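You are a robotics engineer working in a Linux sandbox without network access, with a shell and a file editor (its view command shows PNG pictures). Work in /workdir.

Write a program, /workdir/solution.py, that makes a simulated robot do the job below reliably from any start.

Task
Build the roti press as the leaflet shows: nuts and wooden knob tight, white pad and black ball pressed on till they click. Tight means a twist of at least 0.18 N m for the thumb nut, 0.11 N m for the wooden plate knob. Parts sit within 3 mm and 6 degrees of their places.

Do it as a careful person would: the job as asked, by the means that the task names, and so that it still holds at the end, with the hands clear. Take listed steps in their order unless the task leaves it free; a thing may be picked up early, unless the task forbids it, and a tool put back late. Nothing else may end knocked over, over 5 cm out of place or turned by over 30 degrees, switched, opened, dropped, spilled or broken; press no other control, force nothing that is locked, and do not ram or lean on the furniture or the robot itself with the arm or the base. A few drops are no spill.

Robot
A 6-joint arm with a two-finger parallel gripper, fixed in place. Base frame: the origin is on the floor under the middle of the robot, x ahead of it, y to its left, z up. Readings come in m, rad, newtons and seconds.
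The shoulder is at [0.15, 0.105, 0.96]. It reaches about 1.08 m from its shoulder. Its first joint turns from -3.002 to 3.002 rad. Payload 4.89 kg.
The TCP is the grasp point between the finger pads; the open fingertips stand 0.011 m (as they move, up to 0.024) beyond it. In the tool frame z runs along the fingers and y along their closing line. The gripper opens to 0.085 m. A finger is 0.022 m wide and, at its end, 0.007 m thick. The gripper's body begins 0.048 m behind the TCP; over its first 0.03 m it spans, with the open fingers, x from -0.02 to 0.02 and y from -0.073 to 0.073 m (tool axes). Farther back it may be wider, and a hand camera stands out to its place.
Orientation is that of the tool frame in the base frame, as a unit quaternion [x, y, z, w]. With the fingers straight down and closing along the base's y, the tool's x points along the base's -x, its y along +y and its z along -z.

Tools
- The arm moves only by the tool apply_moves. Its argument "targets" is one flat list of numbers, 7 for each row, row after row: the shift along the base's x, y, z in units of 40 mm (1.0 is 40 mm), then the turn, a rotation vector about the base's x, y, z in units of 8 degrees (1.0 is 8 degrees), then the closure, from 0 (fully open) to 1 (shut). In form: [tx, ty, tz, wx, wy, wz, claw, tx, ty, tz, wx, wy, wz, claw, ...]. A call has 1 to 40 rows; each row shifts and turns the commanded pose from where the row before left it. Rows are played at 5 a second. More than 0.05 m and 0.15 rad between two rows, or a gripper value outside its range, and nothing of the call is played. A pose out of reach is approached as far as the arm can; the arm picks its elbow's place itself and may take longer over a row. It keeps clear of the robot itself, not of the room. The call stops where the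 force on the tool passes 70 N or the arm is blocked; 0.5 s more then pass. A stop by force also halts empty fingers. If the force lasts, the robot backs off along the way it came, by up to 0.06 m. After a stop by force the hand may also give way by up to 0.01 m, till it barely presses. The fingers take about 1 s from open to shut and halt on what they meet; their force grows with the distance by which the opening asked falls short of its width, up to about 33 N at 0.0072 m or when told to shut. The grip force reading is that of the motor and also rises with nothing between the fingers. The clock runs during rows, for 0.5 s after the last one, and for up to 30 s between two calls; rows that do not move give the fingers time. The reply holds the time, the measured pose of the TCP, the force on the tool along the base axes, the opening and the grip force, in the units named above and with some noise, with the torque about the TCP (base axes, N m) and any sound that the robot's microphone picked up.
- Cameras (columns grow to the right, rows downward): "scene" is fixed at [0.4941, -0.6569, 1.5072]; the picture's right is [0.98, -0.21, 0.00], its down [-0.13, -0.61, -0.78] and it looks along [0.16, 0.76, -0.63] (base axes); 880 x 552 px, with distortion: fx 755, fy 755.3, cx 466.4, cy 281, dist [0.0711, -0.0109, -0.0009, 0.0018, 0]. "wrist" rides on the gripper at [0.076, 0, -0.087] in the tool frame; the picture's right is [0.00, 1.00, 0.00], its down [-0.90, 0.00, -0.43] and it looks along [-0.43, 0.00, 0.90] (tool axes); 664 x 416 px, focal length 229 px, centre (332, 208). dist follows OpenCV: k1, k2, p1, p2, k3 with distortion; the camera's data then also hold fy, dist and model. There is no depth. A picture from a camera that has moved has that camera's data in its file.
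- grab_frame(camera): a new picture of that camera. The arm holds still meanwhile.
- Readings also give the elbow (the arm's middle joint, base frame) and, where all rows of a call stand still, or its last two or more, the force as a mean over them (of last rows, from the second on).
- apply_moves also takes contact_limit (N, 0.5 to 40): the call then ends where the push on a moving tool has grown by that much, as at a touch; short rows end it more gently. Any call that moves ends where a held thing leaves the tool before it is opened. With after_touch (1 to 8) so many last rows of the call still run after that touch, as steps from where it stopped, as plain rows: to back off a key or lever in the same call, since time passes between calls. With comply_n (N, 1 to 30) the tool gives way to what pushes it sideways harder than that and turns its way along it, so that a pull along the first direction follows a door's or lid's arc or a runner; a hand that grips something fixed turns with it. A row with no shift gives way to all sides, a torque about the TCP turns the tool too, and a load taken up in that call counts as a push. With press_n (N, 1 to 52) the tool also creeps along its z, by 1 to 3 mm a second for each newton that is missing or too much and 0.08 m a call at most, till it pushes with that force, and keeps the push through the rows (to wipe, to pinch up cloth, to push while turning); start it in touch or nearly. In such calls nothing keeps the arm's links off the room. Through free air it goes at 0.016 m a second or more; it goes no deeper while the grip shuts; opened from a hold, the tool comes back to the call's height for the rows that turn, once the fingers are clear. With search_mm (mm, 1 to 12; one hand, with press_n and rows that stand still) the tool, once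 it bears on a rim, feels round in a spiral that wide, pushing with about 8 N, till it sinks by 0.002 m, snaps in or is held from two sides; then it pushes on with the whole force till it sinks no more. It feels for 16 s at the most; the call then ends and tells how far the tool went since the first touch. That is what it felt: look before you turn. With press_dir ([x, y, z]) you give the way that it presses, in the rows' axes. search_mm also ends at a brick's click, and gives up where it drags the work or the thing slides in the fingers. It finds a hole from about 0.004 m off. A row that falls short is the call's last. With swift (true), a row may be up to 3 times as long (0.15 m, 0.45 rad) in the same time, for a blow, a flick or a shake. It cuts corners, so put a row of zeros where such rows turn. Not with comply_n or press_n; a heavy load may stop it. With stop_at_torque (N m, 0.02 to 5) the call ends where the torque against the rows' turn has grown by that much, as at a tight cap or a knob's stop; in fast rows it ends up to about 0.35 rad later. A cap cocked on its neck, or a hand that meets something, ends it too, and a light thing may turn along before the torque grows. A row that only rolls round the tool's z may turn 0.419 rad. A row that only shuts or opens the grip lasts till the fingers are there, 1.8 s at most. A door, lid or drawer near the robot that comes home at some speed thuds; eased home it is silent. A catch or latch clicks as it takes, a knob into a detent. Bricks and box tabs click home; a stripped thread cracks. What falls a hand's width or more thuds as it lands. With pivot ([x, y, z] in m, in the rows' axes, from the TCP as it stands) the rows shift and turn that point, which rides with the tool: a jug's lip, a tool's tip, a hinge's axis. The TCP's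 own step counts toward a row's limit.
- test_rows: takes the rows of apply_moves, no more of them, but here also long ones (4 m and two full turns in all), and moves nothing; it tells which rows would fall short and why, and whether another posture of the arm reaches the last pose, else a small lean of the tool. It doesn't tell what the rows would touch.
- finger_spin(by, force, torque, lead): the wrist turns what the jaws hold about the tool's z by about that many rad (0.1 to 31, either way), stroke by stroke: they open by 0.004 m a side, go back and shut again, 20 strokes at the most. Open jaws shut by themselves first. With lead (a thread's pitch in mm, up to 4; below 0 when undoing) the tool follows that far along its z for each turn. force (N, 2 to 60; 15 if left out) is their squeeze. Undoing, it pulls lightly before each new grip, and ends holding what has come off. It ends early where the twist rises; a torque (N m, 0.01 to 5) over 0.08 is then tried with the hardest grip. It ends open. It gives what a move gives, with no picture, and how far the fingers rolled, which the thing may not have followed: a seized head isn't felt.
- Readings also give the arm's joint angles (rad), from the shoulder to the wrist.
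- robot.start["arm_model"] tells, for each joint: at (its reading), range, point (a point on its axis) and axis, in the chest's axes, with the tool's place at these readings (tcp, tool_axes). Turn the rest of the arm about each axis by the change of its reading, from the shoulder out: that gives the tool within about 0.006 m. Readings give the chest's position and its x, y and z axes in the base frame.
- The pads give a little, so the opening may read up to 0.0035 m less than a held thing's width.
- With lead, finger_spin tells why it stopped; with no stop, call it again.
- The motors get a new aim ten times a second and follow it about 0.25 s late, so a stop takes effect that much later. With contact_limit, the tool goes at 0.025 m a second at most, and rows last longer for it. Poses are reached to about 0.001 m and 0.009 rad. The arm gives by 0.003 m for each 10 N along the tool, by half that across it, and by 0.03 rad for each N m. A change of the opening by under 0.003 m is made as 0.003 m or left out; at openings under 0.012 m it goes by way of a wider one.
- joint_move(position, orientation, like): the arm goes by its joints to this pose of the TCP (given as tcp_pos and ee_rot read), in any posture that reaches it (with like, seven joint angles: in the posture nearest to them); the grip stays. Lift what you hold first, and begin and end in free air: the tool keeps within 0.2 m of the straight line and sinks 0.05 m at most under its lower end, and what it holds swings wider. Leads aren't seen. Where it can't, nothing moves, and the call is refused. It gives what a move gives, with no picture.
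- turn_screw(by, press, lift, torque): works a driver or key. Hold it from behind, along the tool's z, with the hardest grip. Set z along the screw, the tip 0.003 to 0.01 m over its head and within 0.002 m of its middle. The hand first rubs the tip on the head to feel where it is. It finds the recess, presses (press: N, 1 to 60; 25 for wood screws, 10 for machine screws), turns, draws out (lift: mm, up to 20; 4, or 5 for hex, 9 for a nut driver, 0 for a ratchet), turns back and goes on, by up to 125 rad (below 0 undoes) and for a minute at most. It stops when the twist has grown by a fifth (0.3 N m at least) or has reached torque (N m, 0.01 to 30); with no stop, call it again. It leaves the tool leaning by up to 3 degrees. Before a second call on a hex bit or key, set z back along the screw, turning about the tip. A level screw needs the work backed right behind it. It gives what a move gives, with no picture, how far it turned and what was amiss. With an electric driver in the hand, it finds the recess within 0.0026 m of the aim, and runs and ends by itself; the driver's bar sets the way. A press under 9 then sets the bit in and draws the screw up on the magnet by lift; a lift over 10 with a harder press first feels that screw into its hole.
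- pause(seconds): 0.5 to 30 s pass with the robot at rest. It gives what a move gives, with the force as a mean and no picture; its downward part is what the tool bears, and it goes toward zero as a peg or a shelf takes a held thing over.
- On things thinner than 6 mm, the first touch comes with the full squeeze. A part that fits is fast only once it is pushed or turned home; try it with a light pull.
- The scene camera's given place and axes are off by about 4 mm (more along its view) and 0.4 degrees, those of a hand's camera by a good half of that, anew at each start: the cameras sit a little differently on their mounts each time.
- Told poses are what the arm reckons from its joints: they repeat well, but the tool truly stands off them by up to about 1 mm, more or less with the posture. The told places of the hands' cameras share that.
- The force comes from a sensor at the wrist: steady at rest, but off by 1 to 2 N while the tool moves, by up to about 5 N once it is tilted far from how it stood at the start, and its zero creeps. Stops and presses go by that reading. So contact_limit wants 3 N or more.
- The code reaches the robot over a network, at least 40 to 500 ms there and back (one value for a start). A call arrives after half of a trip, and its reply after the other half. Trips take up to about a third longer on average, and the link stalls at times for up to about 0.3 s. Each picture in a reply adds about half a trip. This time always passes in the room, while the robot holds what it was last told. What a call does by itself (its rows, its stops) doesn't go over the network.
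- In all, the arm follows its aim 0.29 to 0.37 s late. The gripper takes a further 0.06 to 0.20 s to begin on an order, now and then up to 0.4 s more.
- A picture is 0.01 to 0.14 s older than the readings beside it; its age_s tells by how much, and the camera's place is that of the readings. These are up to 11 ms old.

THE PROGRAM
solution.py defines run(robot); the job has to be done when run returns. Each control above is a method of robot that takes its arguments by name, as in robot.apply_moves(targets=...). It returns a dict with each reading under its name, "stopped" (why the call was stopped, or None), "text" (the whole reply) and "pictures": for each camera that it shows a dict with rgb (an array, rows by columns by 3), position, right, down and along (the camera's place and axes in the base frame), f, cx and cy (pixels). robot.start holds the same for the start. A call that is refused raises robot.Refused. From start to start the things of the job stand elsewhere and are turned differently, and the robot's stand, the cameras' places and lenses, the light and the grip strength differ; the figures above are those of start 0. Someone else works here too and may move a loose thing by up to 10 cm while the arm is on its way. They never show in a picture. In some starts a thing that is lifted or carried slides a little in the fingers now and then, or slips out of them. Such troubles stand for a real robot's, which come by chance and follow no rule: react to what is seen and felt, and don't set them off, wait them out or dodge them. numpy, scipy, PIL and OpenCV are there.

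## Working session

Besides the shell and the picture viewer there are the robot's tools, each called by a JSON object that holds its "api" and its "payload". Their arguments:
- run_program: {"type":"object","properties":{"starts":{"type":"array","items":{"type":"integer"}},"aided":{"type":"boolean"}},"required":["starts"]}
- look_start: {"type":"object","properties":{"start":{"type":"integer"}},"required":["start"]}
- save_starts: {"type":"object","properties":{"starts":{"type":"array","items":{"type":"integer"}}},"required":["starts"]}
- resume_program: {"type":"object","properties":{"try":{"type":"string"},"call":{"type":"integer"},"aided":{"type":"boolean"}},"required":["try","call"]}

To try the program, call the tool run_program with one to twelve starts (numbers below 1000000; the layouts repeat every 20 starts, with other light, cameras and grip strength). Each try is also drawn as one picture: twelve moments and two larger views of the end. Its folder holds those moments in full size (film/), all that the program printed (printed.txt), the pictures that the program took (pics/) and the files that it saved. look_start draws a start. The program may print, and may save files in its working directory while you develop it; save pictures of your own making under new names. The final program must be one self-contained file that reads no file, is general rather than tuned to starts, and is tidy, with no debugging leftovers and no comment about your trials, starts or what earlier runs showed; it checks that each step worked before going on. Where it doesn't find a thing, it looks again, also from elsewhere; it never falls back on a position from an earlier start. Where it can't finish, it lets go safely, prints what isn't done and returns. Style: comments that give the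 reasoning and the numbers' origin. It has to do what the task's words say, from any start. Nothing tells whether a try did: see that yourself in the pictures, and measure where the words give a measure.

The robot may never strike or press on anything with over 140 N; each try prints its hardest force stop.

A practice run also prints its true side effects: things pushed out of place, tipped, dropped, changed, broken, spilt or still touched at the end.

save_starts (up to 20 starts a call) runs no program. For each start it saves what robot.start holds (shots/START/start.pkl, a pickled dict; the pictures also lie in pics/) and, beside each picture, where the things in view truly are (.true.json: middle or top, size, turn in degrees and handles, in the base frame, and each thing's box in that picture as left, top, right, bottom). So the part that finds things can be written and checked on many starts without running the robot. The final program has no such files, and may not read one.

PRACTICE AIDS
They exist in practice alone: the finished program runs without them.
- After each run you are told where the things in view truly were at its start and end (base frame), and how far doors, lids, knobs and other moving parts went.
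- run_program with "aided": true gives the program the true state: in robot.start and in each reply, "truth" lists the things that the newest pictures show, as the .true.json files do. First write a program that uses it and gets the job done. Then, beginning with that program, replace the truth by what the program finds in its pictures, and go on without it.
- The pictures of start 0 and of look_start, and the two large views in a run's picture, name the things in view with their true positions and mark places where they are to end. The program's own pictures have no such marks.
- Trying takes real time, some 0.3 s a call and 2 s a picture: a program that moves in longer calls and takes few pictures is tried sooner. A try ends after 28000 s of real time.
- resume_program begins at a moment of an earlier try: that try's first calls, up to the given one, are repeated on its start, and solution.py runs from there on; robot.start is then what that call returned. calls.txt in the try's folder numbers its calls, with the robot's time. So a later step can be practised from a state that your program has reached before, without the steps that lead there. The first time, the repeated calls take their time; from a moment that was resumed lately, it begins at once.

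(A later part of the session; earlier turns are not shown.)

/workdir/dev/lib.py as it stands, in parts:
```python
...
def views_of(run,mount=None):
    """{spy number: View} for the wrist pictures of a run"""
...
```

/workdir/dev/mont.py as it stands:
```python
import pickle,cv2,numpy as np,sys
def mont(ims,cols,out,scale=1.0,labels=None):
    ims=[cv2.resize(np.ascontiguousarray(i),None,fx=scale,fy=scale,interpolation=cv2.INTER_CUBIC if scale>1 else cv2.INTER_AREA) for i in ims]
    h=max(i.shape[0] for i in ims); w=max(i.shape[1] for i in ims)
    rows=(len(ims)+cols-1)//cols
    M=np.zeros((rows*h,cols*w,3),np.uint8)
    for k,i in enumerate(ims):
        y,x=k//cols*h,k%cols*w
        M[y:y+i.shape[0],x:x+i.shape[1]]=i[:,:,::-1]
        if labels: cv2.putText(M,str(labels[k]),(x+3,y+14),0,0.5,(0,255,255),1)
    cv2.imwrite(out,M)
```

```bash
cd /workdir && cat src/60_job.py
```

```text
# ---------------------------------------------------------------- the job

def trace(*words):
    pass


class Trouble(Exception):
    """A step did not go as it should; 'at' is where to look before it is tried again."""

    def __init__(self, what, at=None):
        super().__init__(what)
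        self.at = at


class Job:
    def __init__(self, robot):
        self.robot = robot
        self.arm, self.bench = Arm(robot), Bench()
        self.plan = Planner(self.arm, self.bench)
        self.held = self.grasp = None
        self.steps, self.done = leaflet_steps(), 0
        self.fan = []   # tool poses that together see the whole table

    # ---- getting about

    def load(self):
        return self.held and (self.held.shape, self.grasp.hold)

    def check(self, stopped=None):
        """Raises if the held part is gone or a move was cut short."""
        if self.held and self.arm.opening < self.grasp.width - 5 * MM:
            name, self.held = self.held.kind.name, None
            raise Trouble(f"the {name} slipped out of the fingers", self.arm.tool[:3, 3])
        if stopped:
            raise Trouble(f"a move was stopped: {stopped}", self.arm.tool[:3, 3])

    def go(self, goal):
        stations = goal is not None and self.plan.route(goal, self.arm.span, self.load())
        if not stations:
            raise Trouble("there is no clear way")
        self.check(self.arm.move(*stations))

    def look_down(self, points, facing, height):
        """A picture from over the first of the points that the camera can get over."""
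        tools = (self.plan.viewpoint(point, facing, height, self.arm.span, self.load()) for point in points)
        self.go(next((tool for tool in tools if tool is not None), None))
        return self.arm.look()

    def mask_held(self, view):
        if self.held:
            view.clear &= ~view.outline(self.held.shape, view.tool @ self.grasp.hold, grow=3)
        return view

    # ---- finding things

    def ring(self, azimuth, radius, lean=0.0):
        """At this height the fingertips pass 0.06 m over the leaflet of a 0.74 m table."""
        return pointing(Arm.SHOULDER + radius * heading(azimuth) + 0.11 * UP, azimuth, lean)

    def views_from(self, tools):
        views = []
        for tool in tools:
            if np.linalg.norm(self.arm.tool - tool) > 0.02:
                self.check(self.arm.move(tool))
            views.append(self.mask_held(self.arm.look()))
        return views

    def survey(self):
        """Finds base, table, leaflet, parts and trays, and on the way the hand camera's true mount."""
        arm, bench = self.arm, self.bench
        arm.move(raised(arm.tool, max(0, 1.07 - arm.tool[2, 3])), rest=0)
        # The fixed camera looks at the work, so its aim tells which way to turn first.
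        scene = View(self.robot.start["pictures"]["scene"])
        aim = scene.on_level([scene.centre], 0.74)[0]
        self.fan = [self.ring(arm.outward(aim) + turn * DEG, 0.46) for turn in (-25, 0, 25, 50)]
        views = self.views_from(self.fan)
        T = bench.find_base(views, aim, [0.74], 0.48)
        if T is None:
            more = [self.ring(arm.outward(aim) + turn * DEG, 0.46) for turn in (75, 37, 12, -12, -50)]
            self.fan, views = self.fan + more, views + self.views_from(more)
            T = bench.find_base(views, aim, [0.70, 0.72, 0.74, 0.76, 0.78], 0.6)
        if T is None:
            raise Trouble("the base was not found")
        bench.calibrate(views, T)
        trace('leaflet', bench.find_leaflet(views))
        # Turning the hand shows the mount's sideways error, leaning it the error along the fingers.
        centre, outward = bench.base.T[:3, 3] + 0.045 * UP, arm.outward(bench.base.T[:3, 3])
        close = []
        for turn, lean, ahead in ((-100, 0, 0), (0, 25, -0.11), (0, -25, 0.05), (90, 0, 0)):
            eye = centre + 0.23 * UP + ahead * heading(outward)
            tool = pointing(eye, outward + turn * DEG, lean * DEG) @ pose(-CAMERA_ON_TOOL[:3, 3])
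            while self.plan.room(tool, 0.085, bench.things()) < 0.025:
                tool = raised(tool, 0.02)
            self.go(arm.within_reach(tool))
            close.append(self.arm.look())
        arm.mount, support = bench.calibrate(close + views, bench.base.T)
        trace('base', bench.base.T, support, 'mount', arm.mount[:3, 3] * 1e3)
        trace('leaflet', bench.find_leaflet(views))
        bench.find_table([bench.mask_leaflet(view) for view in views])
        outer = [self.ring(outward + turn * DEG, 0.73, 15 * DEG) for turn in (36, 18, 0, -15, -30, -45)]
        outer = [tool for tool in outer if bench.inside(tool[:3, 3]) > -0.08]
        self.go(outer[0])
        self.fan, views = self.fan + outer, views + self.views_from(outer)
        bench.find_table([bench.mask_leaflet(view) for view in views])
        self.take_stock(views, centre, 0.8)
        bench.find_trays(views)
        trace('trays', *[t.T for t in bench.trays], *[t.score for t in bench.trays])

    def missing(self):
        have = [part.kind for part in self.bench.loose + self.bench.fitted + [self.held] if part]
        return {kind: kind.count - have.count(kind) for kind in KINDS if have.count(kind) < kind.count}

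    def take_stock(self, views, around, half):
        """Forgets the loose parts that are not where they were, and looks for all that are missing."""
        bench = self.bench
        for part in list(bench.loose):
            seeing = best_views(views, part.middle)
            if len(seeing) > 1 and np.abs(part.middle - around)[:2].max() < half - 0.04:
                part.T, score = bench.judge(seeing, part.kind, part.T)
                if score < 0.55:
                    bench.loose.remove(part)
        bench.find_parts([bench.mask_leaflet(view) for view in views], self.missing(), around, half)
        trace('stock', *[f'{p.kind.name}:{p.score:.2f}' for p in bench.loose if p.score < 0.8], 'missing', [k.name for k in self.missing()])

    def look_again(self, at):
        """Looks from three sides round a point; if parts are missing then, over the whole table."""
        if not self.held:
            self.arm.aim_fingers(0.085)
        if at is not None:
            at, outward = np.r_[at[:2], self.bench.level], self.arm.outward(at)
            aside = 0.2 if self.held and self.held.kind is PLATE else 0.07
            views = [self.mask_held(self.look_down([at + aside * heading(outward + turn * DEG), at], outward, 0.28))
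                     for turn in (-90, 180, 90)]
            self.find_base_again(views)
            self.take_stock(views, at, 0.22)
        if at is None or self.missing():
            self.go(self.fan[0])
            views = self.views_from(self.fan)
            self.find_base_again(views)
            self.take_stock(views, self.bench.base.T[:3, 3], 0.8)
            self.bench.find_trays(views)

    def fit_base(self, views, T, spreads, reaches=(4, 3, 2, 1.5, 1.5)):
        hiding = [(part.shape, T @ inverse(self.bench.base.T) @ part.T) for part in self.bench.fitted]
        return refine(views, BASE_SHAPE, T, spreads, hiding, reaches)

    def find_base_again(self, views):
        """The base is loose too, and may have been pushed."""
        bench = self.bench
        views = best_views(views, bench.base.middle)
        if len(views) > 1:
            T, support = self.fit_base(views, bench.base.T, (3, 3, 0, 0, 0, 2))
            if support < 0.5:
                poses = [turned(bench.base.T, turn * DEG * UP) for turn in range(-45, 46, 3)]
                found = self.fit_base(views, scan(views, BASE_SHAPE, poses, 0.13, 5 * MM, 2)[1], (5, 5, 0, 0, 0, 3))
                T, support = max(found, (T, support), key=lambda f: f[1])
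            trace('base again', T, support)
            if support > 0.4:
                bench.move_base(T)

    # ---- taking and setting down

    def pick(self, part, choose):
        """Takes a part with the grasp that choose() gives for it."""
        arm, bench, kind = self.arm, self.bench, part.kind
        grasp = choose()
        arm.aim_fingers(max(grasp.opening, 0.045))
        # The whole part has to be in the picture, or a long one's place along itself stays unknown.
        facing, length = facing_of(grasp.onto(part.T)), part.shape.size.max()
        overhead = self.look_down([part.middle - 0.1 * length * heading(facing)], facing, max(0.17, 1.2 * length))
        poses = [turned(part.T, turn * DEG * UP) for turn in ((0, -4, 4) if kind.period else (0,))]
        T = scan([overhead], kind.shape, poses, 0.008, 2 * MM)[1]
        T, score = bench.judge([overhead], kind, T, (3, 3, 0, 0, 0, 4))
        trace('overhead', kind.name, T, score, (T - part.T)[:3, 3] * 1e3)
        if score < 0.5:
            bench.loose.remove(part)
            raise Trouble(f"the {kind.name} is no longer where it was", part.middle)
        moved, part.T = apart(T[:3, 3], part.T[:3, 3]) > 2 * MM, T
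        grasp = choose() if moved else grasp
        if grasp is None:
            raise Trouble(f"the {kind.name} has been moved", part.middle)
        arm.aim_fingers(grasp.opening)
        self.go(raised(grasp.onto(T), grasp.above))
        # Two views that far apart give the height as well.
        part.T, score = bench.judge([overhead, arm.look()], kind, T, (2, 2, 3, 0, 0, 3), (5, 3, 2, 1.5, 1.5))
        trace('both', part.T, score, 'over floor', (part.T[2, 3] - bench.floor(part.middle)) * 1e3, 'cost', grasp.cost)
        if score < 0.4:
            raise Trouble(f"the {kind.name} has been moved", part.middle)
        tool = grasp.onto(part.T)
        if arm.move(raised(tool, grasp.above - 6 * MM), tool, rest=0, contact_limit=6):
            # A finger has met a rim or the like; 5 mm of the part between the fingers will still do.
            arm.move(raised(arm.tool, 1.5 * MM), rest=1)
            if (arm.tool - tool)[2, 3] > max(grasp.above - Grasp.CLEAR - 5 * MM, 2.5 * MM):
                self.plan.failed.append(tool)
                arm.move(raised(tool, grasp.above), rest=0)
                raise Trouble(f"the fingers met something beside the {kind.name}", part.middle)
        arm.grip(0, rest=2)
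        if abs(arm.opening - grasp.width) > 4 * MM:
            self.plan.failed.append(tool)
            arm.grip(grasp.opening)
            arm.move(raised(tool, grasp.above), rest=0)
            raise Trouble(f"the fingers did not shut on the {kind.name}", part.middle)
        view = arm.look()
        along = 2 if length < 0.1 else 0.3
        T, support = refine([view], kind.shape, turned(part.T, grasp.skew * UP), (along, 2, 0, 0, 0, 3 * (kind.period > 0)))
        grasp.hold = inverse(view.tool) @ T
        bench.loose.remove(part)
        self.held, self.grasp = part, grasp
        grasp.seen, grasp.support = self.in_hand(view, [0])
        trace('gripped', (T - part.T)[:3, 3] * 1e3, support, 'hold', grasp.hold[:3, 3] * 1e3, 'seen', (grasp.seen - grasp.hold)[:3, 3] * 1e3, grasp.support)
        self.check(arm.move(raised(arm.tool, min(grasp.above, 0.025)), step=0.015, rest=0))

    def in_hand(self, view, drops):
        """The held part's pose in the tool's axes, and its support; it may have slid down by about one of the drops (mm)."""
        fits = [refine([view], self.held.shape, raised(view.tool @ self.grasp.hold, -drop * MM),
                       (0.05, 0.05, 2, 0, 0, 0), reaches=(3, 2, 1.5, 1.5)) for drop in drops]
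        T, support = max(fits, key=lambda fit: fit[1])
        return inverse(view.tool) @ T, support

    def check_hold(self, view):
        """Allows for a slide down between the fingers; False if the part is not seen in a known way.

        The fit is set against that at the grasp, so that the model's faults cancel.
        """
        grasp, kind = self.grasp, self.held.kind
        now, support = self.in_hand(view, (0, 3, 6, 9))
        slide = (now - grasp.seen)[:3, 3]
        trace('in hand', slide * 1e3, support, 'was', grasp.support)
        if np.linalg.norm(slide) > 0.8 * MM and support > 0.45:
            grasp.hold, grasp.seen = shifted(grasp.hold, slide), now
        if kind is BALL:
            # The ball can also roll between the fingers; its flat top shows that.
            centre = pose(kind.grips[0][0])
            T, better = self.rolled(view, view.tool @ grasp.hold @ centre, inverse(centre))
            trace('rolled', np.degrees(turn_between(view.tool @ grasp.hold, T)), better)
            if better > support + 0.1:
                grasp.hold, support = inverse(view.tool) @ T, better
                grasp.seen = grasp.hold
        return support > 0.6 * grasp.support

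    def rolled(self, view, centre, back):
        fits = []
        for turn in grid(6 * DEG, 6 * DEG).reshape(-1, 3):
            def place(x):
                return centre @ pose(x[:3], turn + np.r_[x[3:], 0]) @ back

            x, support = adjust(lambda x: [(view, view.pose, self.held.shape, place(x), ())],
                                [0.1 * MM, 0.1 * MM, MM, 3 * DEG, 3 * DEG])
            fits.append((place(x), support))
        return max(fits, key=lambda fit: fit[1])

    def let_go(self, spare=8 * MM):
        """Opens and rises clear of the part, which keeps the pose that it has in the hand."""
        part, self.held = self.held, None
        part.T = self.arm.tool @ self.grasp.hold
        self.arm.grip(self.grasp.width + spare)
        self.arm.move(self.arm.within_reach(raised(self.arm.tool, self.grasp.above + 0.01)), step=0.02)
        return part

    def set_down(self, seat=None, away_from=None):
        """Sets the held part on a free spot."""
        part, grasp = self.held, self.grasp
        part.T = self.arm.tool @ grasp.hold
        T = self.plan.free_spot(part, grasp, seat, away_from)
        T = self.plan.free_spot(part, grasp) if T is None else T
        if T is None:
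            raise Trouble("there is no free spot")
        trace('set down', part.kind.name, T)
        tool = grasp.tool(T)
        # The last 0.06 m go by feel, in case a part has been moved there.
        self.go(self.arm.within_reach(raised(tool, 0.06)))
        self.arm.move(raised(tool, 0.02), raised(tool, -0.01), rest=0, contact_limit=5)
        self.check()
        trace('touch', (self.arm.tool - tool)[:3, 3] * 1e3)
        if (self.arm.tool - tool)[2, 3] > 0.012:
            self.arm.move(raised(self.arm.tool, 0.03), rest=0)
            raise Trouble("something lies on the spot", T[:3, 3])
        self.let_go(0.012)
        part.T = flat((*part.T[:2, 3], T[2, 3]), yaw_of(part.T))
        self.bench.loose.append(part)

    def shift(self, part, seat=None, away_from=None, depth=0):
        """Moves a part to a better spot, or, if it is hemmed in, first the one that is in the way."""
        if self.plan.any_grasp(part):
            self.pick(part, lambda: self.plan.any_grasp(part))
            return self.set_down(seat, away_from)
        blockers = self.plan.in_the_way(part)
        if not blockers or depth > 2:
            self.plan.failed.clear()
            raise Trouble(f"the {part.kind.name} cannot be grasped", part.middle)
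        self.shift(blockers[0], next(s for s in self.steps[::-1] if s.kind is blockers[0].kind), part.middle, depth + 1)

    def fetch(self, seat):
        """Takes a part for the seat; one that the upright hand cannot get at is first brought nearer."""
        for _ in range(5):
            parts = sorted((part for part in self.bench.loose if part.kind is seat.kind),
                           key=lambda part: apart(part.middle, Arm.SHOULDER))
            if not parts:
                raise Trouble(f"no {seat.kind.name} is in sight")
            for part in parts:
                if self.plan.direct(part, part.T, seat):
                    return self.pick(part, lambda: self.plan.direct(part, part.T, seat))
            self.shift(next((part for part in parts if self.plan.any_grasp(part)), parts[0]), seat)
        raise Trouble(f"no {seat.kind.name} can be grasped upright")

    # ---- fitting

    def aim(self, seat):
        """Looks straight down on the seat; returns the pose that the held part has to get."""
        bench, grasp, kind = self.bench, self.grasp, seat.kind
        turn = self.plan.seating(seat, grasp)[1]
        carrier, T = self.plan.seat_pose(seat)
        hover = raised(grasp.tool(turned(T, turn * UP)), seat.slide + 0.025)
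        height = (hover @ CAMERA_ON_TOOL)[2, 3] - T[2, 3]
        points = [T[:3, 3] - (kind is LEVER) * 0.05 * heading(facing_of(hover))]
        if kind is PLATE:
            # The plate hides all that is under it, so the base is seen from beside.
            points, height = sorted(apply(T, [(0, -0.19, 0), (0, 0.19, 0)]), key=lambda p: apart(p, Arm.SHOULDER)), 0.24
        view = self.look_down(points, facing_of(hover), max(height, 0.17))
        if not self.check_hold(view) and not self.held.regrasped:
            self.held.regrasped = True
            self.set_down(seat)
            raise Trouble(f"the {kind.name} has shifted in the fingers", bench.loose[-1].middle)
        # The base, then the part that carries the seat, then what is nearest to the seat.
        B, support = self.fit_base([self.mask_held(view)], bench.base.T, (2, 2, 0, 0, 0, 0.7), (6, 4, 3, 2, 1.5))
        trace('base', B, support)
        if support < 0.35:
            raise Trouble("the base is no longer where it was", bench.base.middle)
        bench.move_base(B)
        hiding = [(part.shape, part.T) for part in bench.fitted if part is not carrier]
        if seat.on:
            carrier.T, support = refine([view], carrier.shape, carrier.T, (0.7, 2, 0, 0, 0, 0.7), hiding)
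            trace('carrier', inverse(B) @ carrier.T, support)
        T = self.plan.seat_pose(seat)[1]
        if kind not in (PLATE, LEVER):
            view.clear &= view.outline(NEAR_SEAT, T)
            local, support = refine([view], carrier.shape, carrier.T, (0.7, 0.7, 0, 0, 0, 0), hiding, (2, 1.5, 1.5))
            trace('local', (local - carrier.T)[:3, 3] * 1e3, support)
            T = shifted(T, (local - carrier.T)[:3, 3])
        return turned(T, turn * UP)

    def height_over(self, T):
        return (self.arm.tool @ self.grasp.hold)[2, 3] - T[2, 3]

    def lower_onto(self, seat, T):
        """Lowers the held part onto its studs, feeling round for them if it lands on top."""
        arm, tool = self.arm, self.grasp.tool(T)
        # A thread takes hold 6 mm over the seat and a snap 2 mm over it; a miss stops at the stud's top.
        home = 7.3 * MM if seat.torque else 4.5 * MM if seat.clicks else 3 * MM
        self.go(raised(tool, seat.slide + 0.01))
        arm.settle(raised(tool, seat.slide + 0.01))
        arm.move(raised(tool, -3 * MM), rest=0, contact_limit=4 if seat.kind.period == 0 else 6)
        trace('touch', (arm.tool @ self.grasp.hold - T)[:3, 3] * 1e3)
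        for searches in range(3):
            self.check()
            if self.height_over(T) > home:
                self.check_hold(arm.look())   # a part that has slid down seems to stand too high
            if self.height_over(T) < home:
                return
            if searches == 2 or seat.kind in (PLATE, LEVER):
                break
            arm.play(arm.still(5), press_n=10, search_mm=3)
            trace('search', (arm.tool @ self.grasp.hold - T)[:3, 3] * 1e3)
        arm.move(raised(arm.tool, seat.slide + 0.015 - self.height_over(T)), step=0.01, rest=0)
        raise Trouble(f"the {seat.kind.name} did not go on")

    def screw(self, seat, T):
        """Runs the part down its thread in long strokes of the wrist, then tightens it."""
        arm, (at, _, width, beyond) = self.arm, seat.kind.grips[0]
        centre = (arm.tool @ self.grasp.hold)[:3, 3]
        if apart(centre, T[:3, 3]) < 1.2 * MM:
            centre[:2] = T[:2, 3]
        # The hand lets go and centres itself on the stud, or it would drag the press round as it turns.
        self.held = None
        arm.grip(width + 8 * MM)
        tool = pointing((*centre[:2], T[2, 3] + 5.5 * MM + at[2] - beyond + finger_reach(width)), facing_of(arm.tool))
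        arm.move(tool, rest=1)
        arm.settle(tool)
        # Each thread is six turns long at 1 mm a turn; the last half turn is left to finger_spin.
        left, end, stopped = 5.5 * 2 * np.pi, Arm.ROLL - 0.05, None
        while left > 0.1 and not stopped:
            stroke = min(left, 2 * end)
            arm.play(arm.roll(-end - arm.reply["joint angles"][-1]) + [arm.row(-UP * MM * stroke / (2 * np.pi))])
            start = arm.reply["joint angles"][-1]
            arm.grip(width - 3 * MM)
            stopped = arm.play(arm.roll(stroke), stop_at_torque=0.12)
            left -= arm.reply["joint angles"][-1] - start
            arm.grip(width + 8 * MM)
        arm.play(arm.roll(-0.8 - arm.reply["joint angles"][-1]))
        for _ in range(5):
            tight = "rose to the torque" in arm.note(self.robot.finger_spin(by=9.0, torque=seat.torque, lead=1.0))["text"]
            if tight:
                break
        trace('screwed', left, (arm.tool @ self.grasp.hold - T)[:3, 3] * 1e3)
        arm.grip(width + 8 * MM)
        arm.move(raised(tool, 0.03), step=0.02)
        return tight

    def press(self, part, clicks):
        """Pushes on the part's flat top with the shut fingertips till it clicks; a grip would slide at about 30 N."""
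        arm = self.arm
        top = part.T[:3, 3] + (part.shape.size[2] + finger_reach(0)) * UP
        tool = pointing(top, facing_of(arm.tool))
        arm.grip(0)
        arm.move(raised(tool, 8 * MM), rest=1)
        arm.move(raised(tool, -6 * MM), rest=0, contact_limit=4)
        trace('on top', (arm.tool - tool)[:3, 3] * 1e3)
        for force in (14, 24, 34, 46):
            if arm.clicks == clicks:
                arm.play(arm.still(8), press_n=force)
                trace('pressed', force, (arm.tool - tool)[:3, 3] * 1e3)
        # The arm's aim lies 0.3 mm a newton under where it stands, so it gets less far than it is sent.
        arm.move(raised(arm.tool, 0.03), step=0.01, rest=0)
        arm.grip(self.grasp.opening, rest=1)
        return arm.clicks > clicks

    def locate(self, part, T):
        """Finds a part that has just been put on; True if it is where it belongs."""
        kind, long = part.kind, part.kind in (PLATE, LEVER)
        for overhead in ((True,) if long else (False, True)):
            view = self.look_down([T[:3, 3]], facing_of(self.arm.tool), 0.3 if long else 0.17) if overhead else self.arm.look()
            found, score = self.bench.judge([view], kind, T, (3, 3, 0, 0, 0, 2), (6, 4, 3, 2, 1.5))
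            off = inverse(T) @ found
            trace('placed', off[:3, 3] * 1e3, np.degrees(yaw_of(off)), score)
            if score > 0.4 and np.abs(off[:2, 3]).max() < 3 * MM and abs(yaw_of(off)) < 3 * DEG:
                part.T = found if long else T
                return True
        return False

    def fit(self, seat):
        if not self.held:
            self.fetch(seat)
        part, clicks = self.held, self.arm.clicks
        T = self.aim(seat)
        self.lower_onto(seat, T)
        if seat.torque:
            fast = self.screw(seat, T)
        else:
            self.let_go()
            fast = not seat.clicks or self.press(part, clicks)
        if not self.locate(part, T):
            raise Trouble(f"the {seat.kind.name} is not on its seat", T[:3, 3])
        self.bench.fitted.append(part)
        if not fast:
            print(f"not done: the {seat.kind.name} is on, but it did not", "get tight" if seat.torque else "click")

    def build(self):
        self.survey()
        troubles, trouble = 0, None
        while self.done < len(self.steps):
            trace('=== step', self.done, self.steps[self.done].kind.name)
            try:
                if trouble and (trouble.at is not None or not self.held):
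                    self.look_again(trouble.at)
                self.fit(self.steps[self.done])
                self.done, troubles, trouble = self.done + 1, 0, None
            except Trouble as new:
                trace('TROUBLE', new)
                troubles, trouble = troubles + 1, new
                if troubles > 4:
                    raise
                print(f"trying again: {trouble}")

    def leave(self):
        """Puts down what is still held and takes the hand clear of the press."""
        if self.held:
            try:
                self.set_down()
            except Trouble:
                if self.held:
                    self.arm.move(raised(self.arm.tool, -0.3), rest=0, contact_limit=5)
                    self.let_go()
        if self.bench.base:
            self.look_down([self.bench.base.middle], self.arm.outward(self.bench.base.middle), 0.25)


def run(robot):
    job = Job(robot)
    try:
        job.build()
    except (Trouble, robot.Refused) as trouble:
        print(f"stopped: {trouble}")
        print("not fitted:", ", ".join(seat.kind.name for seat in job.steps[job.done:]))
    try:
        job.leave()
    except (Trouble, robot.Refused) as trouble:
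        print(f"could not clear the hand: {trouble}")
```

```bash
cd /workdir && cat dev/lib.py dev/devsol.py dev/tr.sh dev/pics.py; ls dev; ls runs/011_start5
```

```text
import sys,os,glob,pickle,time,json
for f in sorted(glob.glob('/workdir/src/*.py')): exec(compile(open(f).read(),f,'exec'))
sys.path.insert(0,'/workdir/dev')
from mont import mont
np.set_printoptions(precision=2,suppress=True,linewidth=200)
def overlay(v,items,pad=12,scale=3,size=None,masked=False,box=None):
    P=np.vstack([v.edges(S,T,masked=masked)[1] for S,T in items]+[np.zeros((0,2))])
    if box is None:
        lo=np.clip(P.min(0)-pad,0,np.array(v.rgb.shape[1::-1])-20).astype(int); hi=np.maximum(np.minimum(P.max(0)+pad,v.rgb.shape[1::-1]).astype(int),lo+20)
    else: lo,hi=np.array(box[:2]),np.array(box[2:])
    im=v.rgb[lo[1]:hi[1],lo[0]:hi[0]]; im=(255*(im/255)**0.7).astype(np.uint8)
    if size: scale=min(size[0]/im.shape[1],size[1]/im.shape[0])
    im=cv2.resize(im,None,fx=scale,fy=scale,interpolation=cv2.INTER_CUBIC)
    for p in P.clip(-5e3,5e3): cv2.circle(im,tuple(np.rint(((p-lo+.5)*scale-.5)*4).astype(int)),3,(0,255,0),-1,cv2.LINE_AA,2)
    return im
def fmt(T): return '[%.1f %.1f %.1f | %.1f t%.1f]'%(*(T[:3,3]*1e3),np.degrees(yaw_of(T)),np.degrees(tilt_of(T)))
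class Spy:
    """logs every call to trace.txt and keeps the pictures' readings"""
    def __init__(s,robot):
        s.r=robot; s.start=robot.start; s.Refused=robot.Refused; s.f=open('trace.txt','w'); s.n=0; s.last=robot.start; s.truth=robot.start.get('truth'); s.meta={}
    def __getattr__(s,name):
        def call(**kw):
            t=time.time(); r=getattr(s.r,name)(**kw); s.n+=1
            if r.get('truth'): s.truth=r['truth']
            k={a:(round(b,3) if isinstance(b,float) else b) for a,b in kw.items() if a!='targets'}
            if 'targets' in kw:
                a=np.array(kw['targets']).reshape(-1,7); k['d']='%d:%s/%s/c%.2f'%(len(a),a[:,:3].sum(0)*40,a[:,3:6].sum(0)*8,a[-1,6])
            if 'tcp_pos' in r:
                s.last=r
                ex=[l for l in r['text'].split('\n') if not l.startswith(('t:','tcp_pos','ee_rot','contact_force','wrist_torque','gripper_','joint angles','elbow','chest','joints allow','mean force'))]
                print('#%d'%s.n,name[:6],k,'t%.0f'%r['t'],np.array(r['tcp_pos'])*1e3,'F',np.array(r.get('mean force',r['contact_force'])),'M',np.array(r['wrist_torque']),'w%.1f/%.0f'%(r['gripper_width']*1e3,r['gripper_force']),*ex,file=s.f,flush=True)
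            else:
                print('#%d'%s.n,name,k,file=s.f,flush=True)
                s.meta[s.n]=dict(opening=s.last['gripper_width'],tcp=s.last['tcp_pos'],q=s.last['ee_rot'],truth=r.get('truth'))
                json.dump(s.meta,open('meta.json','w'))
            return r
        return call
    def log(s,*a): print('   ',*a,file=s.f,flush=True)
def views_of(run,mount=None):
    """{spy number: View} for the wrist pictures of a run"""
    meta=json.load(open(run+'/meta.json')); out={}
    files=sorted(f for f in glob.glob(run+'/pics/*_*.png') if not os.path.basename(f).startswith('000'))
    files.sort(key=lambda f:int(os.path.basename(f).split('_')[0]))
    class D(dict):
        def __getitem__(s,n):
            f=dict.__getitem__(s,n); c=json.load(open(f[:-4]+'.json')); c['rgb']=cv2.imread(f)[:,:,::-1].copy()
            return View(c,mount,meta[str(n)]['opening']) if 'wrist' in f else View(c)
    return D(zip(sorted(map(int,meta)),files[-len(meta):]))
def offline_survey(run,parts=True):
    """redoes the survey's perception from a run's pictures"""
    V=views_of(run); tr=open(run+'/trace.txt').read().split('stock')[0]
    ns=[int(l.split()[0][1:]) for l in tr.split('\n') if 'grab_frame' in l]
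    vs=[V[n] for n in ns]; fan,close,outer=vs[:4],vs[4:8],vs[8:]
    b=Bench(); base=[float(x) for x in tr.split(' base [')[1].split(' t0')[0].replace('|','').split()]
    M,q=b.calibrate(close+fan,flat(np.array(base[:3])*MM,base[3]*DEG))
    for v in outer: v.set_mount(M)
    b.find_leaflet(fan); views=[b.mask_leaflet(v) for v in fan+outer]; b.find_table(views)
    if parts: b.find_parts(views,{k:k.count for k in KINDS},b.base.T[:3,3],0.8); b.find_trays(views)
    return b,views,M
exec(open('/workdir/dev/lib.py').read())
import traceback
_run = run
def run(robot):
    global trace
    r = Spy(robot)
    def trace(*words):
        out = []
        for w in words:
            if isinstance(w, np.ndarray) and w.shape == (4, 4): out.append(fmt(w))
            elif isinstance(w, (float, np.floating)): out.append('%.2f' % w)
            else: out.append(w)
        r.log(*out)
    t0 = time.time(); c0 = time.process_time()
    try:
        _run(r)
    except Exception:
        r.log(traceback.format_exc()); print(traceback.format_exc()[-600:])
    print('real %.0f cpu %.0f sim %.0f calls %d' % (time.time() - t0, time.process_time() - c0, r.last['t'], r.n))
#!/bin/bash
# compact trace of the last run (or $1)
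R=${1:-$(ls -d /workdir/runs/* | tail -1)}
grep -v grab_frame $R/trace.txt | sed -e "s/'//g" -e 's/  */ /g' -e 's/apply_ //' | cut -c1-${W:-400}
exec(open('/workdir/dev/lib.py').read())
# usage: cols scale run:n,n,n ...
ims=[]
for a in sys.argv[3:]:
    run,ns=a.split(':'); V=views_of('runs/'+run)
    for n in ns.split(','):
        n=sorted(V)[int(n[1:])] if n[0]=='i' else int(n)
        ims.append((255*(V[n].rgb/255)**0.75).astype(np.uint8))
mont(ims,int(sys.argv[1]),'/workdir/v/m.png',float(sys.argv[2]))
__pycache__
bench0.pkl
bench1.pkl
bench2.pkl
bench3.pkl
bench5.pkl
bench6.pkl
cam.py
devsol.py
ex.py
exp1.py
fitdims.py
held.py
lib.py
m0.py
m1.py
m2.py
m3.py
m4.py
m5.py
mont.py
mount4.npy
pics.py
show.py
src_v1
t_ball.py
t_base.py
t_far.py
t_plan.py
t_survey.py
t_tray.py
tr.sh
calls.txt
film
film.png
meta.json
pics
printed.txt
solution.py
trace.txt
```

```bash
cd /workdir && grep -v '^#' runs/011_start5/trace.txt | cut -c1-220
```

```text
    leaflet 0.36
    base [642.7 250.6 740.5 | 51.1 t0.0] 0.87 mount [-0.73  0.63 -5.2 ]
    leaflet 0.37
    stock black ball:0.80 white pad:0.79 lever:0.73 upper plate:0.71 missing []
    trays [861.4 42.0 740.5 | 42.3 t0.0] [427.7 485.9 740.5 | 43.6 t0.0] 0.78 0.61
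    === step 0 low block
    overhead low block [925.5 66.8 745.2 | 55.8 t0.0] 1.00 [0.04 0.53 0.  ]
    both [925.7 66.7 744.6 | 55.9 t0.0] 0.96 over floor 0.11 cost 0.11
    gripped [ 0.21 -0.17  0.  ] 0.90 hold [-0.27  0.19 31.2 ] seen [-0.   -0.    0.05] 0.92
    in hand [ 0.01  0.02 -0.07] 0.95 was 0.92
    base [642.6 250.6 740.5 | 51.1 t0.0] 0.81
    local [-0.01  0.16  0.  ] 0.88
    touch [-0.02 -0.15  0.24]
    placed [-0.27 -0.11  0.  ] -0.41 0.80
    === step 1 low block
    overhead low block [1081.5 288.7 741.0 | 99.7 t0.0] 0.91 [-0.04  0.39  0.  ]
    both [1081.7 288.9 740.8 | 99.8 t0.0] 0.71 over floor 0.30 cost 6.80
    gripped [0.97 0.11 0.  ] 0.66 hold [11.56  0.17 27.24] seen [-0.02 -0.   -0.02] 0.67
    set down low block [867.6 125.6 744.5 | -177.6 t0.0]
    touch [ 0.25 -0.68  0.3 ]
    overhead low block [868.2 124.6 744.5 | -177.0 t0.0] 0.97 [ 0.27 -0.34  0.  ]
    both [868.2 124.7 744.2 | -177.1 t0.0] 0.93 over floor -0.29 cost 0.00
    gripped [0.18 0.69 0.  ] 0.79 hold [ 0.36  0.14 31.02] seen [ 0.    0.   -0.01] 0.78
    in hand [ 0.   -0.01 -0.04] 0.94 was 0.78
    base [642.8 250.8 740.5 | 51.0 t0.0] 0.81
    local [ 0.04 -0.06  0.  ] 0.88
    touch [ 0.4  -0.17 -0.38]
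    placed [0.46 0.11 0.  ] 0.46 0.82
    === step 2 upper plate
    overhead upper plate [355.3 476.0 743.4 | -136.3 t0.0] 0.83 [-0.17 -0.45  0.  ]
    both [355.1 476.0 743.6 | -136.4 t0.0] 0.75 over floor -0.89 cost 0.00
    gripped [0.07 0.36 0.  ] 0.65 hold [29.67  0.28 35.58] seen [ 0.01 -0.    0.21] 0.64
    in hand [ 0.   -0.03 -0.18] 0.69 was 0.64
    base [642.4 250.5 740.5 | 51.2 t0.0] 0.96
    touch [ 0.58 -0.01 -1.14]
    placed [ 0.5  -0.39  0.  ] -0.28 0.83
    === step 3 cap
    overhead cap [687.1 84.0 745.8 | 132.7 t0.0] 0.83 [-0.36 -0.23  0.  ]
    both [687.1 84.0 746.2 | 132.7 t0.0] 0.87 over floor 5.67 cost 0.07
    gripped [-0.35  0.05  0.  ] 0.76 hold [ 0.37  0.39 23.89] seen [-0.  0.  0.] 0.76
    in hand [ 0.    0.   -0.18] 0.29 was 0.76
    set down cap [692.4 125.5 740.5 | 46.5 t0.0]
    touch [ 2.35 -0.31 63.42]
    TROUBLE something lies on the spot
    === step 3 cap
    base again [642.7 250.7 740.5 | 51.0 t0.0] 0.82
    stock black ball:0.80 lever:0.73 cap:0.36 wooden knob:0.36 cap:0.35 cap:0.35 missing ['white pad']
    TROUBLE the cap slipped out of the fingers
    === step 3 cap
    base again [644.3 251.4 740.5 | 50.6 t0.0] 0.69
    stock black ball:0.80 lever:0.73 wooden knob:0.36 cap:0.35 missing ['cap', 'white pad']
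    base again [643.1 250.9 740.5 | 51.2 t0.0] 0.77
    stock lever:0.73 white pad:0.60 missing ['cap', 'thumb nut', 'wooden knob', 'black ball']
    TROUBLE no cap is in sight
    === step 3 cap
    base again [643.1 250.7 740.5 | 51.2 t0.0] 0.78
    stock lever:0.73 white pad:0.57 missing ['cap', 'thumb nut', 'wooden knob', 'black ball']
    TROUBLE no cap is in sight
    === step 3 cap
    base again [643.0 250.7 740.5 | 51.3 t0.0] 0.75
    stock lever:0.73 white pad:0.52 missing ['cap', 'thumb nut', 'wooden knob', 'black ball']
    TROUBLE no cap is in sight
```

View /workdir/runs/011_start5/film.png

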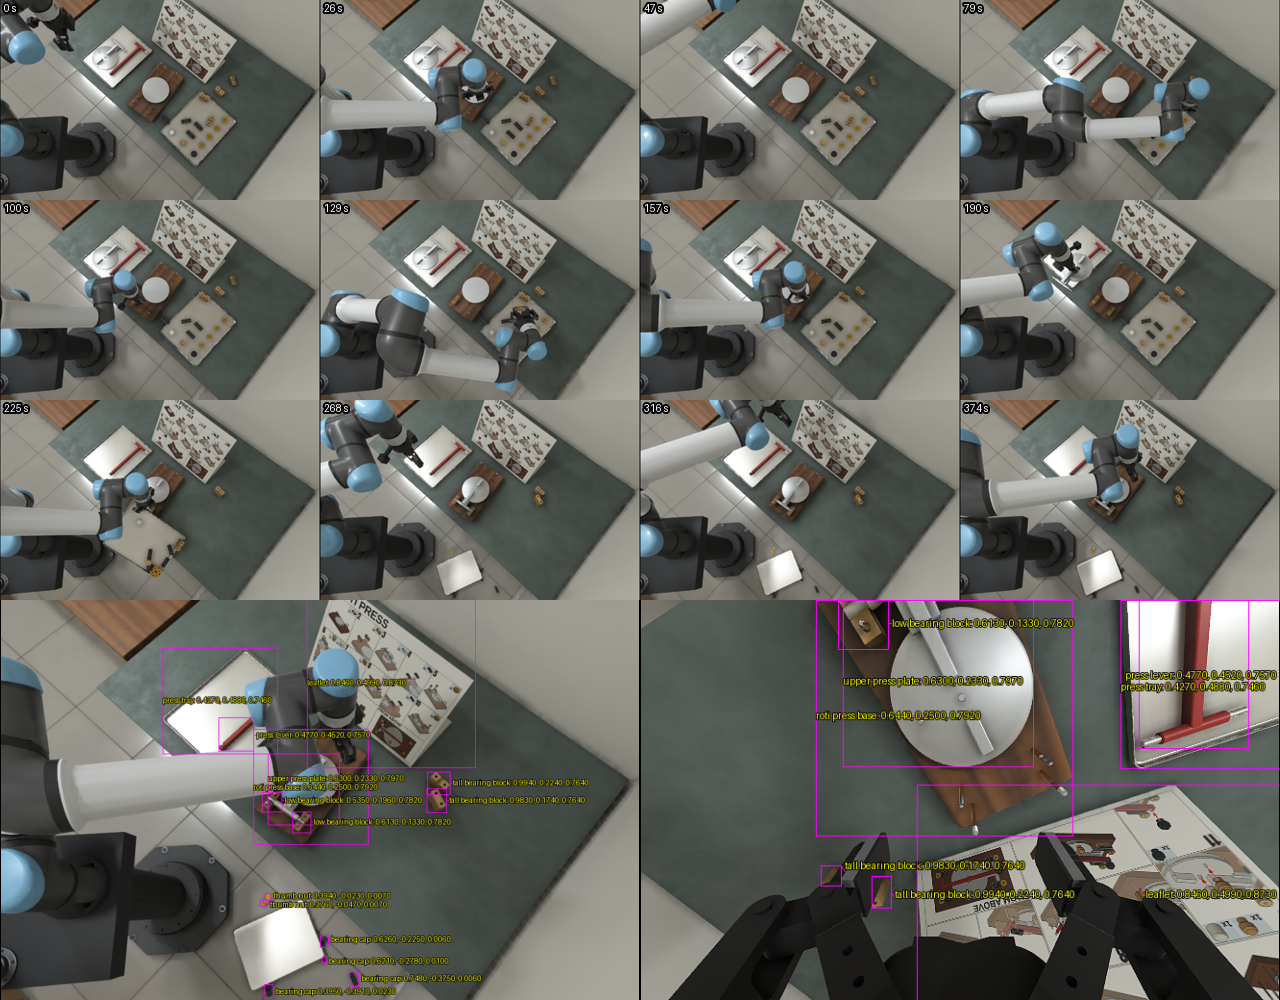

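```bash
cd /workdir && W=260 dev/tr.sh runs/011_start5 | awk '/step 3 cap/{c++} c==1' | head -30; grep -n grab_frame runs/011_start5/trace.txt | awk -F'[# ]' '{printf "%s ", $2}'; grep -n -A14 'step 3 cap' runs/011_start5/trace.txt | head -20 | cut -c1-60
```

```text
 === step 3 cap
#86 {d: 27:[ 144.81 -59.47 -162.79]/[ 0.44 0.15 171.43]/c0.25} t210 [740.6 132.5 835.1] F [0.16 0.18 0.05] M [-0.03 -0.02 0.01] w64.0/0
 overhead cap [687.1 84.0 745.8 | 132.7 t0.0] 0.83 [-0.36 -0.23 0. ]
#88 {d: 6:[-52.44 -48.36 -43.39]/[-0.02 -0.26 0.61]/c0.25} t213 [687.7 84.1 791.8] F [-0.11 0.33 -0.29] M [-0.09 0.02 0. ] w64.0/0
 both [687.1 84.0 746.2 | 132.7 t0.0] 0.87 over floor 5.67 cost 0.07
#90 {contact_limit: 6, d: 3:[ 0.02 -0.31 -21.9 ]/[ 0.02 0.26 -0.09]/c0.25} t216 [688.2 84.1 769.6] F [0. 0.3 0.3] M [-0.05 0. 0.02] w64.0/0
#91 {d: 3:[0. 0. 0.]/[0. 0. 0.]/c1.00} t218 [688.3 84. 769.9] F [0.09 0.2 0.49] M [-0.06 -0.03 0.01] w52.1/29
 gripped [-0.35 0.05 0. ] 0.76 hold [ 0.37 0.39 23.89] seen [-0. 0. 0.] 0.76
#93 {d: 2:[ 0. 0. 22.]/[0. 0. 0.]/c1.00} t220 [687.5 84.4 791.2] F [ 0.1 0.1 -5.5] M [ 0.26 0.49 -0.02] w52.1/30
#94 {d: 19:[-92.89 64.52 85.14]/[ -0.78 -0.24 -81.12]/c1.00} t225 [595.1 148.9 877. ] F [-1.65 1.19 -2.18] M [ 0.31 -0.34 -0.26] w53.1/30
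 in hand [ 0. 0. -0.18] 0.29 was 0.76
 set down cap [692.4 125.5 740.5 | 46.5 t0.0]
#96 {d: 11:[ 98.35 -24.29 -52.12]/[ 0.56 -0.22 -4.42]/c1.00} t229 [695.6 124.6 833.6] F [-0.01 0.62 16.68] M [-0.03 0.02 0.03] w52.1/30
#97 {contact_limit: 5, d: 4:[ -2.15 0.01 -78.72]/[ 0.67 -0.27 -0.4 ]/c1.00} t231 [695.8 124.3 828.3] F [1.3 0.1 5.4] M [ 0.08 0.02 -0.02] w52.1/29 stopped in row 1: the force on the tool changed by as much as was asked; the commanded pose now lies on the rows 
 touch [ 2.35 -0.31 63.42]
#98 {d: 1:[ 0. 0. 30.]/[0. 0. 0.]/c1.00} t232 [693.5 124.7 854.7] F [ 0. -0.8 -5.1] M [ 0.6 -0.35 -0.03] w52.5/30
 TROUBLE something lies on the spot
3 5 7 9 11 13 15 17 19 21 23 25 27 29 31 34 37 42 44 46 49 56 58 61 64 69 71 73 76 79 85 87 89 92 95 100 102 104 107 109 111 113 115 117 119 121 123 125 127 129 131 133 135 137 139 141 143 145 147 149 151 153 155 157 159 161 163 165 167 122:    === step 3 cap
123-#86 apply_ {'d': '27:[ 144.81  -59.47 -162.79]/[  0.44  
124-#87 grab_frame {'camera': 'wrist'}
125-    overhead cap [687.1 84.0 745.8 | 132.7 t0.0] 0.83 [-
126-#88 apply_ {'d': '6:[-52.44 -48.36 -43.39]/[-0.02 -0.26 
127-#89 grab_frame {'camera': 'wrist'}
128-    both [687.1 84.0 746.2 | 132.7 t0.0] 0.87 over floor
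129-#90 apply_ {'contact_limit': 6, 'd': '3:[  0.02  -0.31 -
130-#91 apply_ {'d': '3:[0. 0. 0.]/[0. 0. 0.]/c1.00'} t218 [
131-#92 grab_frame {'camera': 'wrist'}
132-    gripped [-0.35  0.05  0.  ] 0.76 hold [ 0.37  0.39 2
133-#93 apply_ {'d': '2:[ 0.  0. 22.]/[0. 0. 0.]/c1.00'} t22
134-#94 apply_ {'d': '19:[-92.89  64.52  85.14]/[ -0.78  -0.
135-#95 grab_frame {'camera': 'wrist'}
136-    in hand [ 0.    0.   -0.18] 0.29 was 0.76
--
143:    === step 3 cap
144-#99 apply_ {'d': '15:[ 87.85 -53.39  79.29]/[-0.5  -0.16
145-#100 grab_frame {'camera': 'wrist'}
146-#101 apply_ {'d': '6:[-82.3   55.09  -0.67]/[ 0.46  0.04
```

```bash
cd /workdir && cat > dev/crop.py <<'E'
exec(open('/workdir/dev/lib.py').read())
# usage: cols scale x0,y0,x1,y1 run:n,n,n ...
x0,y0,x1,y1=map(int,sys.argv[3].split(','))
ims=[]
for a in sys.argv[4:]:
    run,ns=a.split(':'); V=views_of('runs/'+run)
    for n in ns.split(','):
        n=sorted(V)[int(n[1:])] if n[0]=='i' else int(n)
        im=(255*(V[n].rgb[y0:y1,x0:x1]/255)**0.7).astype(np.uint8)
        ims.append(cv2.resize(im,None,fx=float(sys.argv[2]),fy=float(sys.argv[2]),interpolation=cv2.INTER_CUBIC))
mont(ims,int(sys.argv[1]),'/workdir/v/m.png',1)
E
python3 dev/crop.py 2 2.5 200,90,470,300 011_start5:87,89,92,95
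```

```text
(no output)
```

View /workdir/v/m.png

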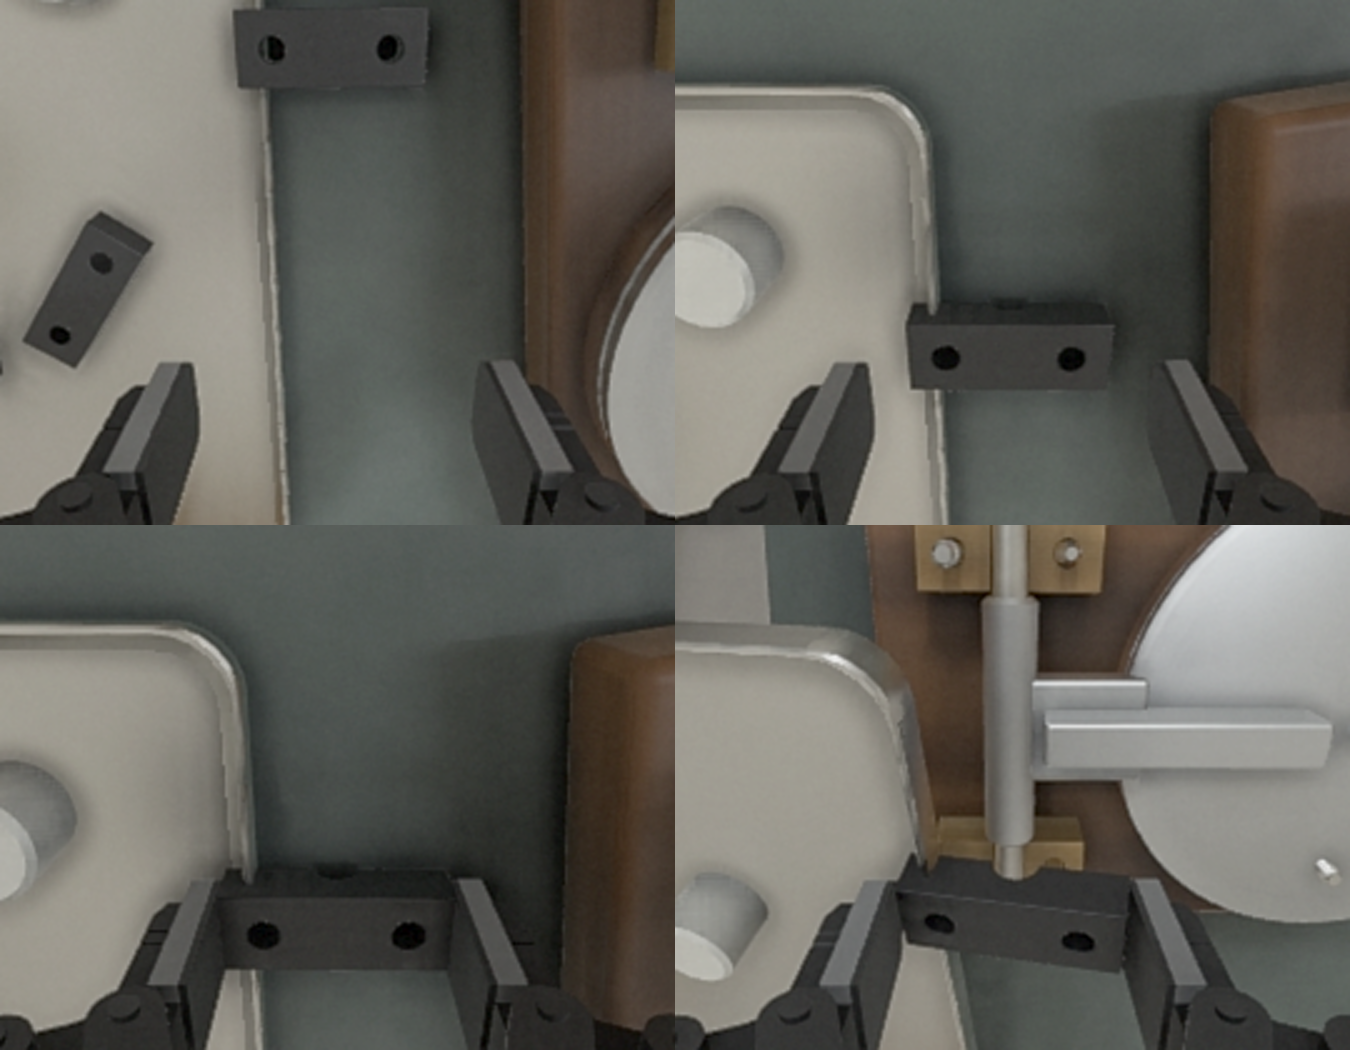

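```bash
cd /workdir && for s in 7 8 3; do echo ---- $s; grep -v '^#' runs/011_start$s/trace.txt | awk '/step 7 /{c=1} c' | cut -c1-170 | head -$([ $s = 3 ] && echo 75 || echo 16); done
```

```text
---- 7
    === step 7 wooden knob
    overhead wooden knob [675.2 -222.9 743.3 | 0.0 t0.0] 0.90 [ 0.46 -0.04  0.  ]
    both [675.3 -222.8 743.7 | 0.0 t0.0] 0.83 over floor -0.55 cost 0.01
    gripped [0.01 0.22 0.  ] 0.85 hold [-0.36  0.15 39.12] seen [ 0.    0.   -0.01] 0.85
    in hand [ 0.01 -0.02  0.25] 0.74 was 0.85
    base [517.5 129.2 740.3 | -148.7 t0.0] 0.00
    TROUBLE the base is no longer where it was
    === step 7 wooden knob
    base again [518.1 127.7 740.3 | -148.6 t0.0] 0.85
    stock lever:0.69 tall block:0.46 missing []
    in hand [ 0.02 -0.01  0.29] 0.75 was 0.85
    base [518.1 127.7 740.3 | -148.6 t0.0] 0.00
    TROUBLE the base is no longer where it was
    === step 7 wooden knob
    base again [517.3 129.1 740.3 | -148.0 t0.0] 0.91
    stock lever:0.69 tall block:0.46 missing []
---- 8
    === step 7 wooden knob
    overhead wooden knob [745.2 -153.5 742.7 | 0.0 t0.0] 0.80 [-0.06 -0.16  0.  ]
    both [745.2 -153.5 743.5 | 0.0 t0.0] 0.72 over floor -0.67 cost 0.02
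    gripped [-0.27  0.13  0.  ] 0.82 hold [-0.27 -0.37 39.57] seen [ 0. -0. -0.] 0.82
    in hand [0.   0.   0.02] 0.70 was 0.82
    base [636.3 187.8 740.2 | 149.9 t0.0] 0.00
    TROUBLE the base is no longer where it was
    === step 7 wooden knob
    base again [635.8 186.2 740.2 | 151.0 t0.0] 0.72
    stock black ball:0.76 lever:0.70 missing []
    in hand [ 0.    0.   -0.03] 0.71 was 0.82
    base [635.8 186.2 740.2 | 151.0 t0.0] 0.00
    TROUBLE the base is no longer where it was
    === step 7 wooden knob
    base again [635.5 185.4 740.2 | 150.7 t0.0] 0.84
    stock black ball:0.76 lever:0.70 missing []
---- 3
    === step 7 wooden knob
    overhead wooden knob [746.2 -11.9 743.1 | 0.0 t0.0] 0.90 [ 0.44 -0.01  0.  ]
    both [746.2 -12.0 743.2 | 0.0 t0.0] 0.80 over floor -0.86 cost 0.00
    gripped [-0.1  -0.02  0.  ] 0.82 hold [ 0.33 -0.01 38.61] seen [ 0.    0.   -0.02] 0.82
    in hand [ 0.    0.   -0.19] 0.72 was 0.82
    base [644.2 331.6 740.1 | -38.3 t0.0] 0.68
    carrier [-0.3 1.0 44.5 | -0.2 t0.0] 0.82
    local [0.19 0.2  0.  ] 0.80
    touch [-0.09 -0.49  6.42]
    screwed -0.00 [-0.39  0.08  0.42]
    placed [ 0.35 -0.46  0.  ] -0.00 0.62
    === step 8 white pad
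    overhead white pad [691.1 43.3 744.4 | 0.0 t0.0] 0.94 [ 1.18 -0.56  0.  ]
    both [691.0 43.1 743.4 | 0.0 t0.0] 0.77 over floor -0.67 cost 0.00
    gripped [-0.3   0.55  0.  ] 0.74 hold [ 0.44 -0.1  32.56] seen [-0.    0.    0.03] 0.74
    in hand [-0.   0.  -0.2] 1.00 was 0.74
    base [646.4 329.5 740.1 | -38.6 t0.0] 0.00
    TROUBLE the base is no longer where it was
    === step 8 white pad
    base again [644.5 331.5 740.1 | -38.6 t0.0] 0.85
    stock lever:0.77 tall block:0.44 missing []
    in hand [0.   0.01 0.05] 1.00 was 0.74
    base [646.6 329.8 740.1 | -39.1 t0.0] 0.00
    TROUBLE the base is no longer where it was
    === step 8 white pad
    base again [644.6 331.5 740.1 | -38.6 t0.0] 0.84
    stock lever:0.77 tall block:0.44 missing []
    in hand [-0.  -0.  -0.1] 1.00 was 0.74
    base [646.6 330.3 740.1 | -39.2 t0.0] 0.00
    TROUBLE the base is no longer where it was
    === step 8 white pad
    base again [644.6 331.5 740.1 | -38.6 t0.0] 0.82
    stock lever:0.77 tall block:0.44 missing []
    in hand [-0.02 -0.    0.  ] 0.99 was 0.74
    base [646.7 330.1 740.1 | -39.3 t0.0] 0.00
    TROUBLE the base is no longer where it was
    === step 8 white pad
    base again [644.7 331.5 740.1 | -38.6 t0.0] 0.83
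    stock lever:0.77 tall block:0.44 missing []
    in hand [-0.   -0.    0.01] 1.00 was 0.74
    base [644.7 331.2 740.1 | -38.5 t0.0] 1.00
    carrier [-0.7 0.7 44.5 | -0.4 t0.0] 0.73
    local [ 0.21 -0.2   0.  ] 0.74
    touch [0.16 0.55 7.91]
    in hand [-0.01 -0.01  0.58] 0.72 was 0.74
    search [-2.22 -1.91  1.61]
    on top [-0.1  -0.24 -0.17]
    pressed 14 [ 0.2   0.16 -1.47]
    placed [-0.33 -2.34  0.  ] -0.00 0.71
    === step 9 tall block
    overhead tall block [866.4 218.2 743.6 | 135.8 t0.0] 0.98 [ 0.17 -0.36  0.  ]
    both [866.4 218.3 743.8 | 135.8 t0.0] 0.93 over floor -0.32 cost 1.05
    gripped [0.04 0.48 0.  ] 0.76 hold [-0.01 -0.09 50.92] seen [ 0.   -0.   -0.04] 0.74
    in hand [-0.01  0.   -0.45] 0.81 was 0.74
    base [643.9 332.0 740.1 | -38.6 t0.0] 0.74
    local [ 0.47 -0.14  0.  ] 0.86
    touch [ 0.11 -0.75 -0.67]
    placed [-0.42  0.98  0.  ] -0.12 0.69
    === step 10 tall block
    overhead tall block [856.9 249.6 743.6 | 46.1 t0.0] 0.00 [-8.21  7.87  0.  ]
    TROUBLE the tall block is no longer where it was
    === step 10 tall block
    stock lever:0.77 tall block:0.40 missing []
    overhead tall block [997.0 227.6 740.4 | 164.5 t0.0] 0.25 [ 0.18 -0.29  0.  ]
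    TROUBLE the tall block is no longer where it was
    === step 10 tall block
    stock lever:0.77 missing ['tall block']
    base again [644.9 332.3 740.1 | -38.9 t0.0] 0.84
    stock lever:0.77 missing ['tall block']
    TROUBLE no tall block is in sight
    === step 10 tall block
    base again [644.9 332.0 740.1 | -38.8 t0.0] 0.81
    stock lever:0.77 missing ['tall block']
    TROUBLE no tall block is in sight
    === step 10 tall block
```

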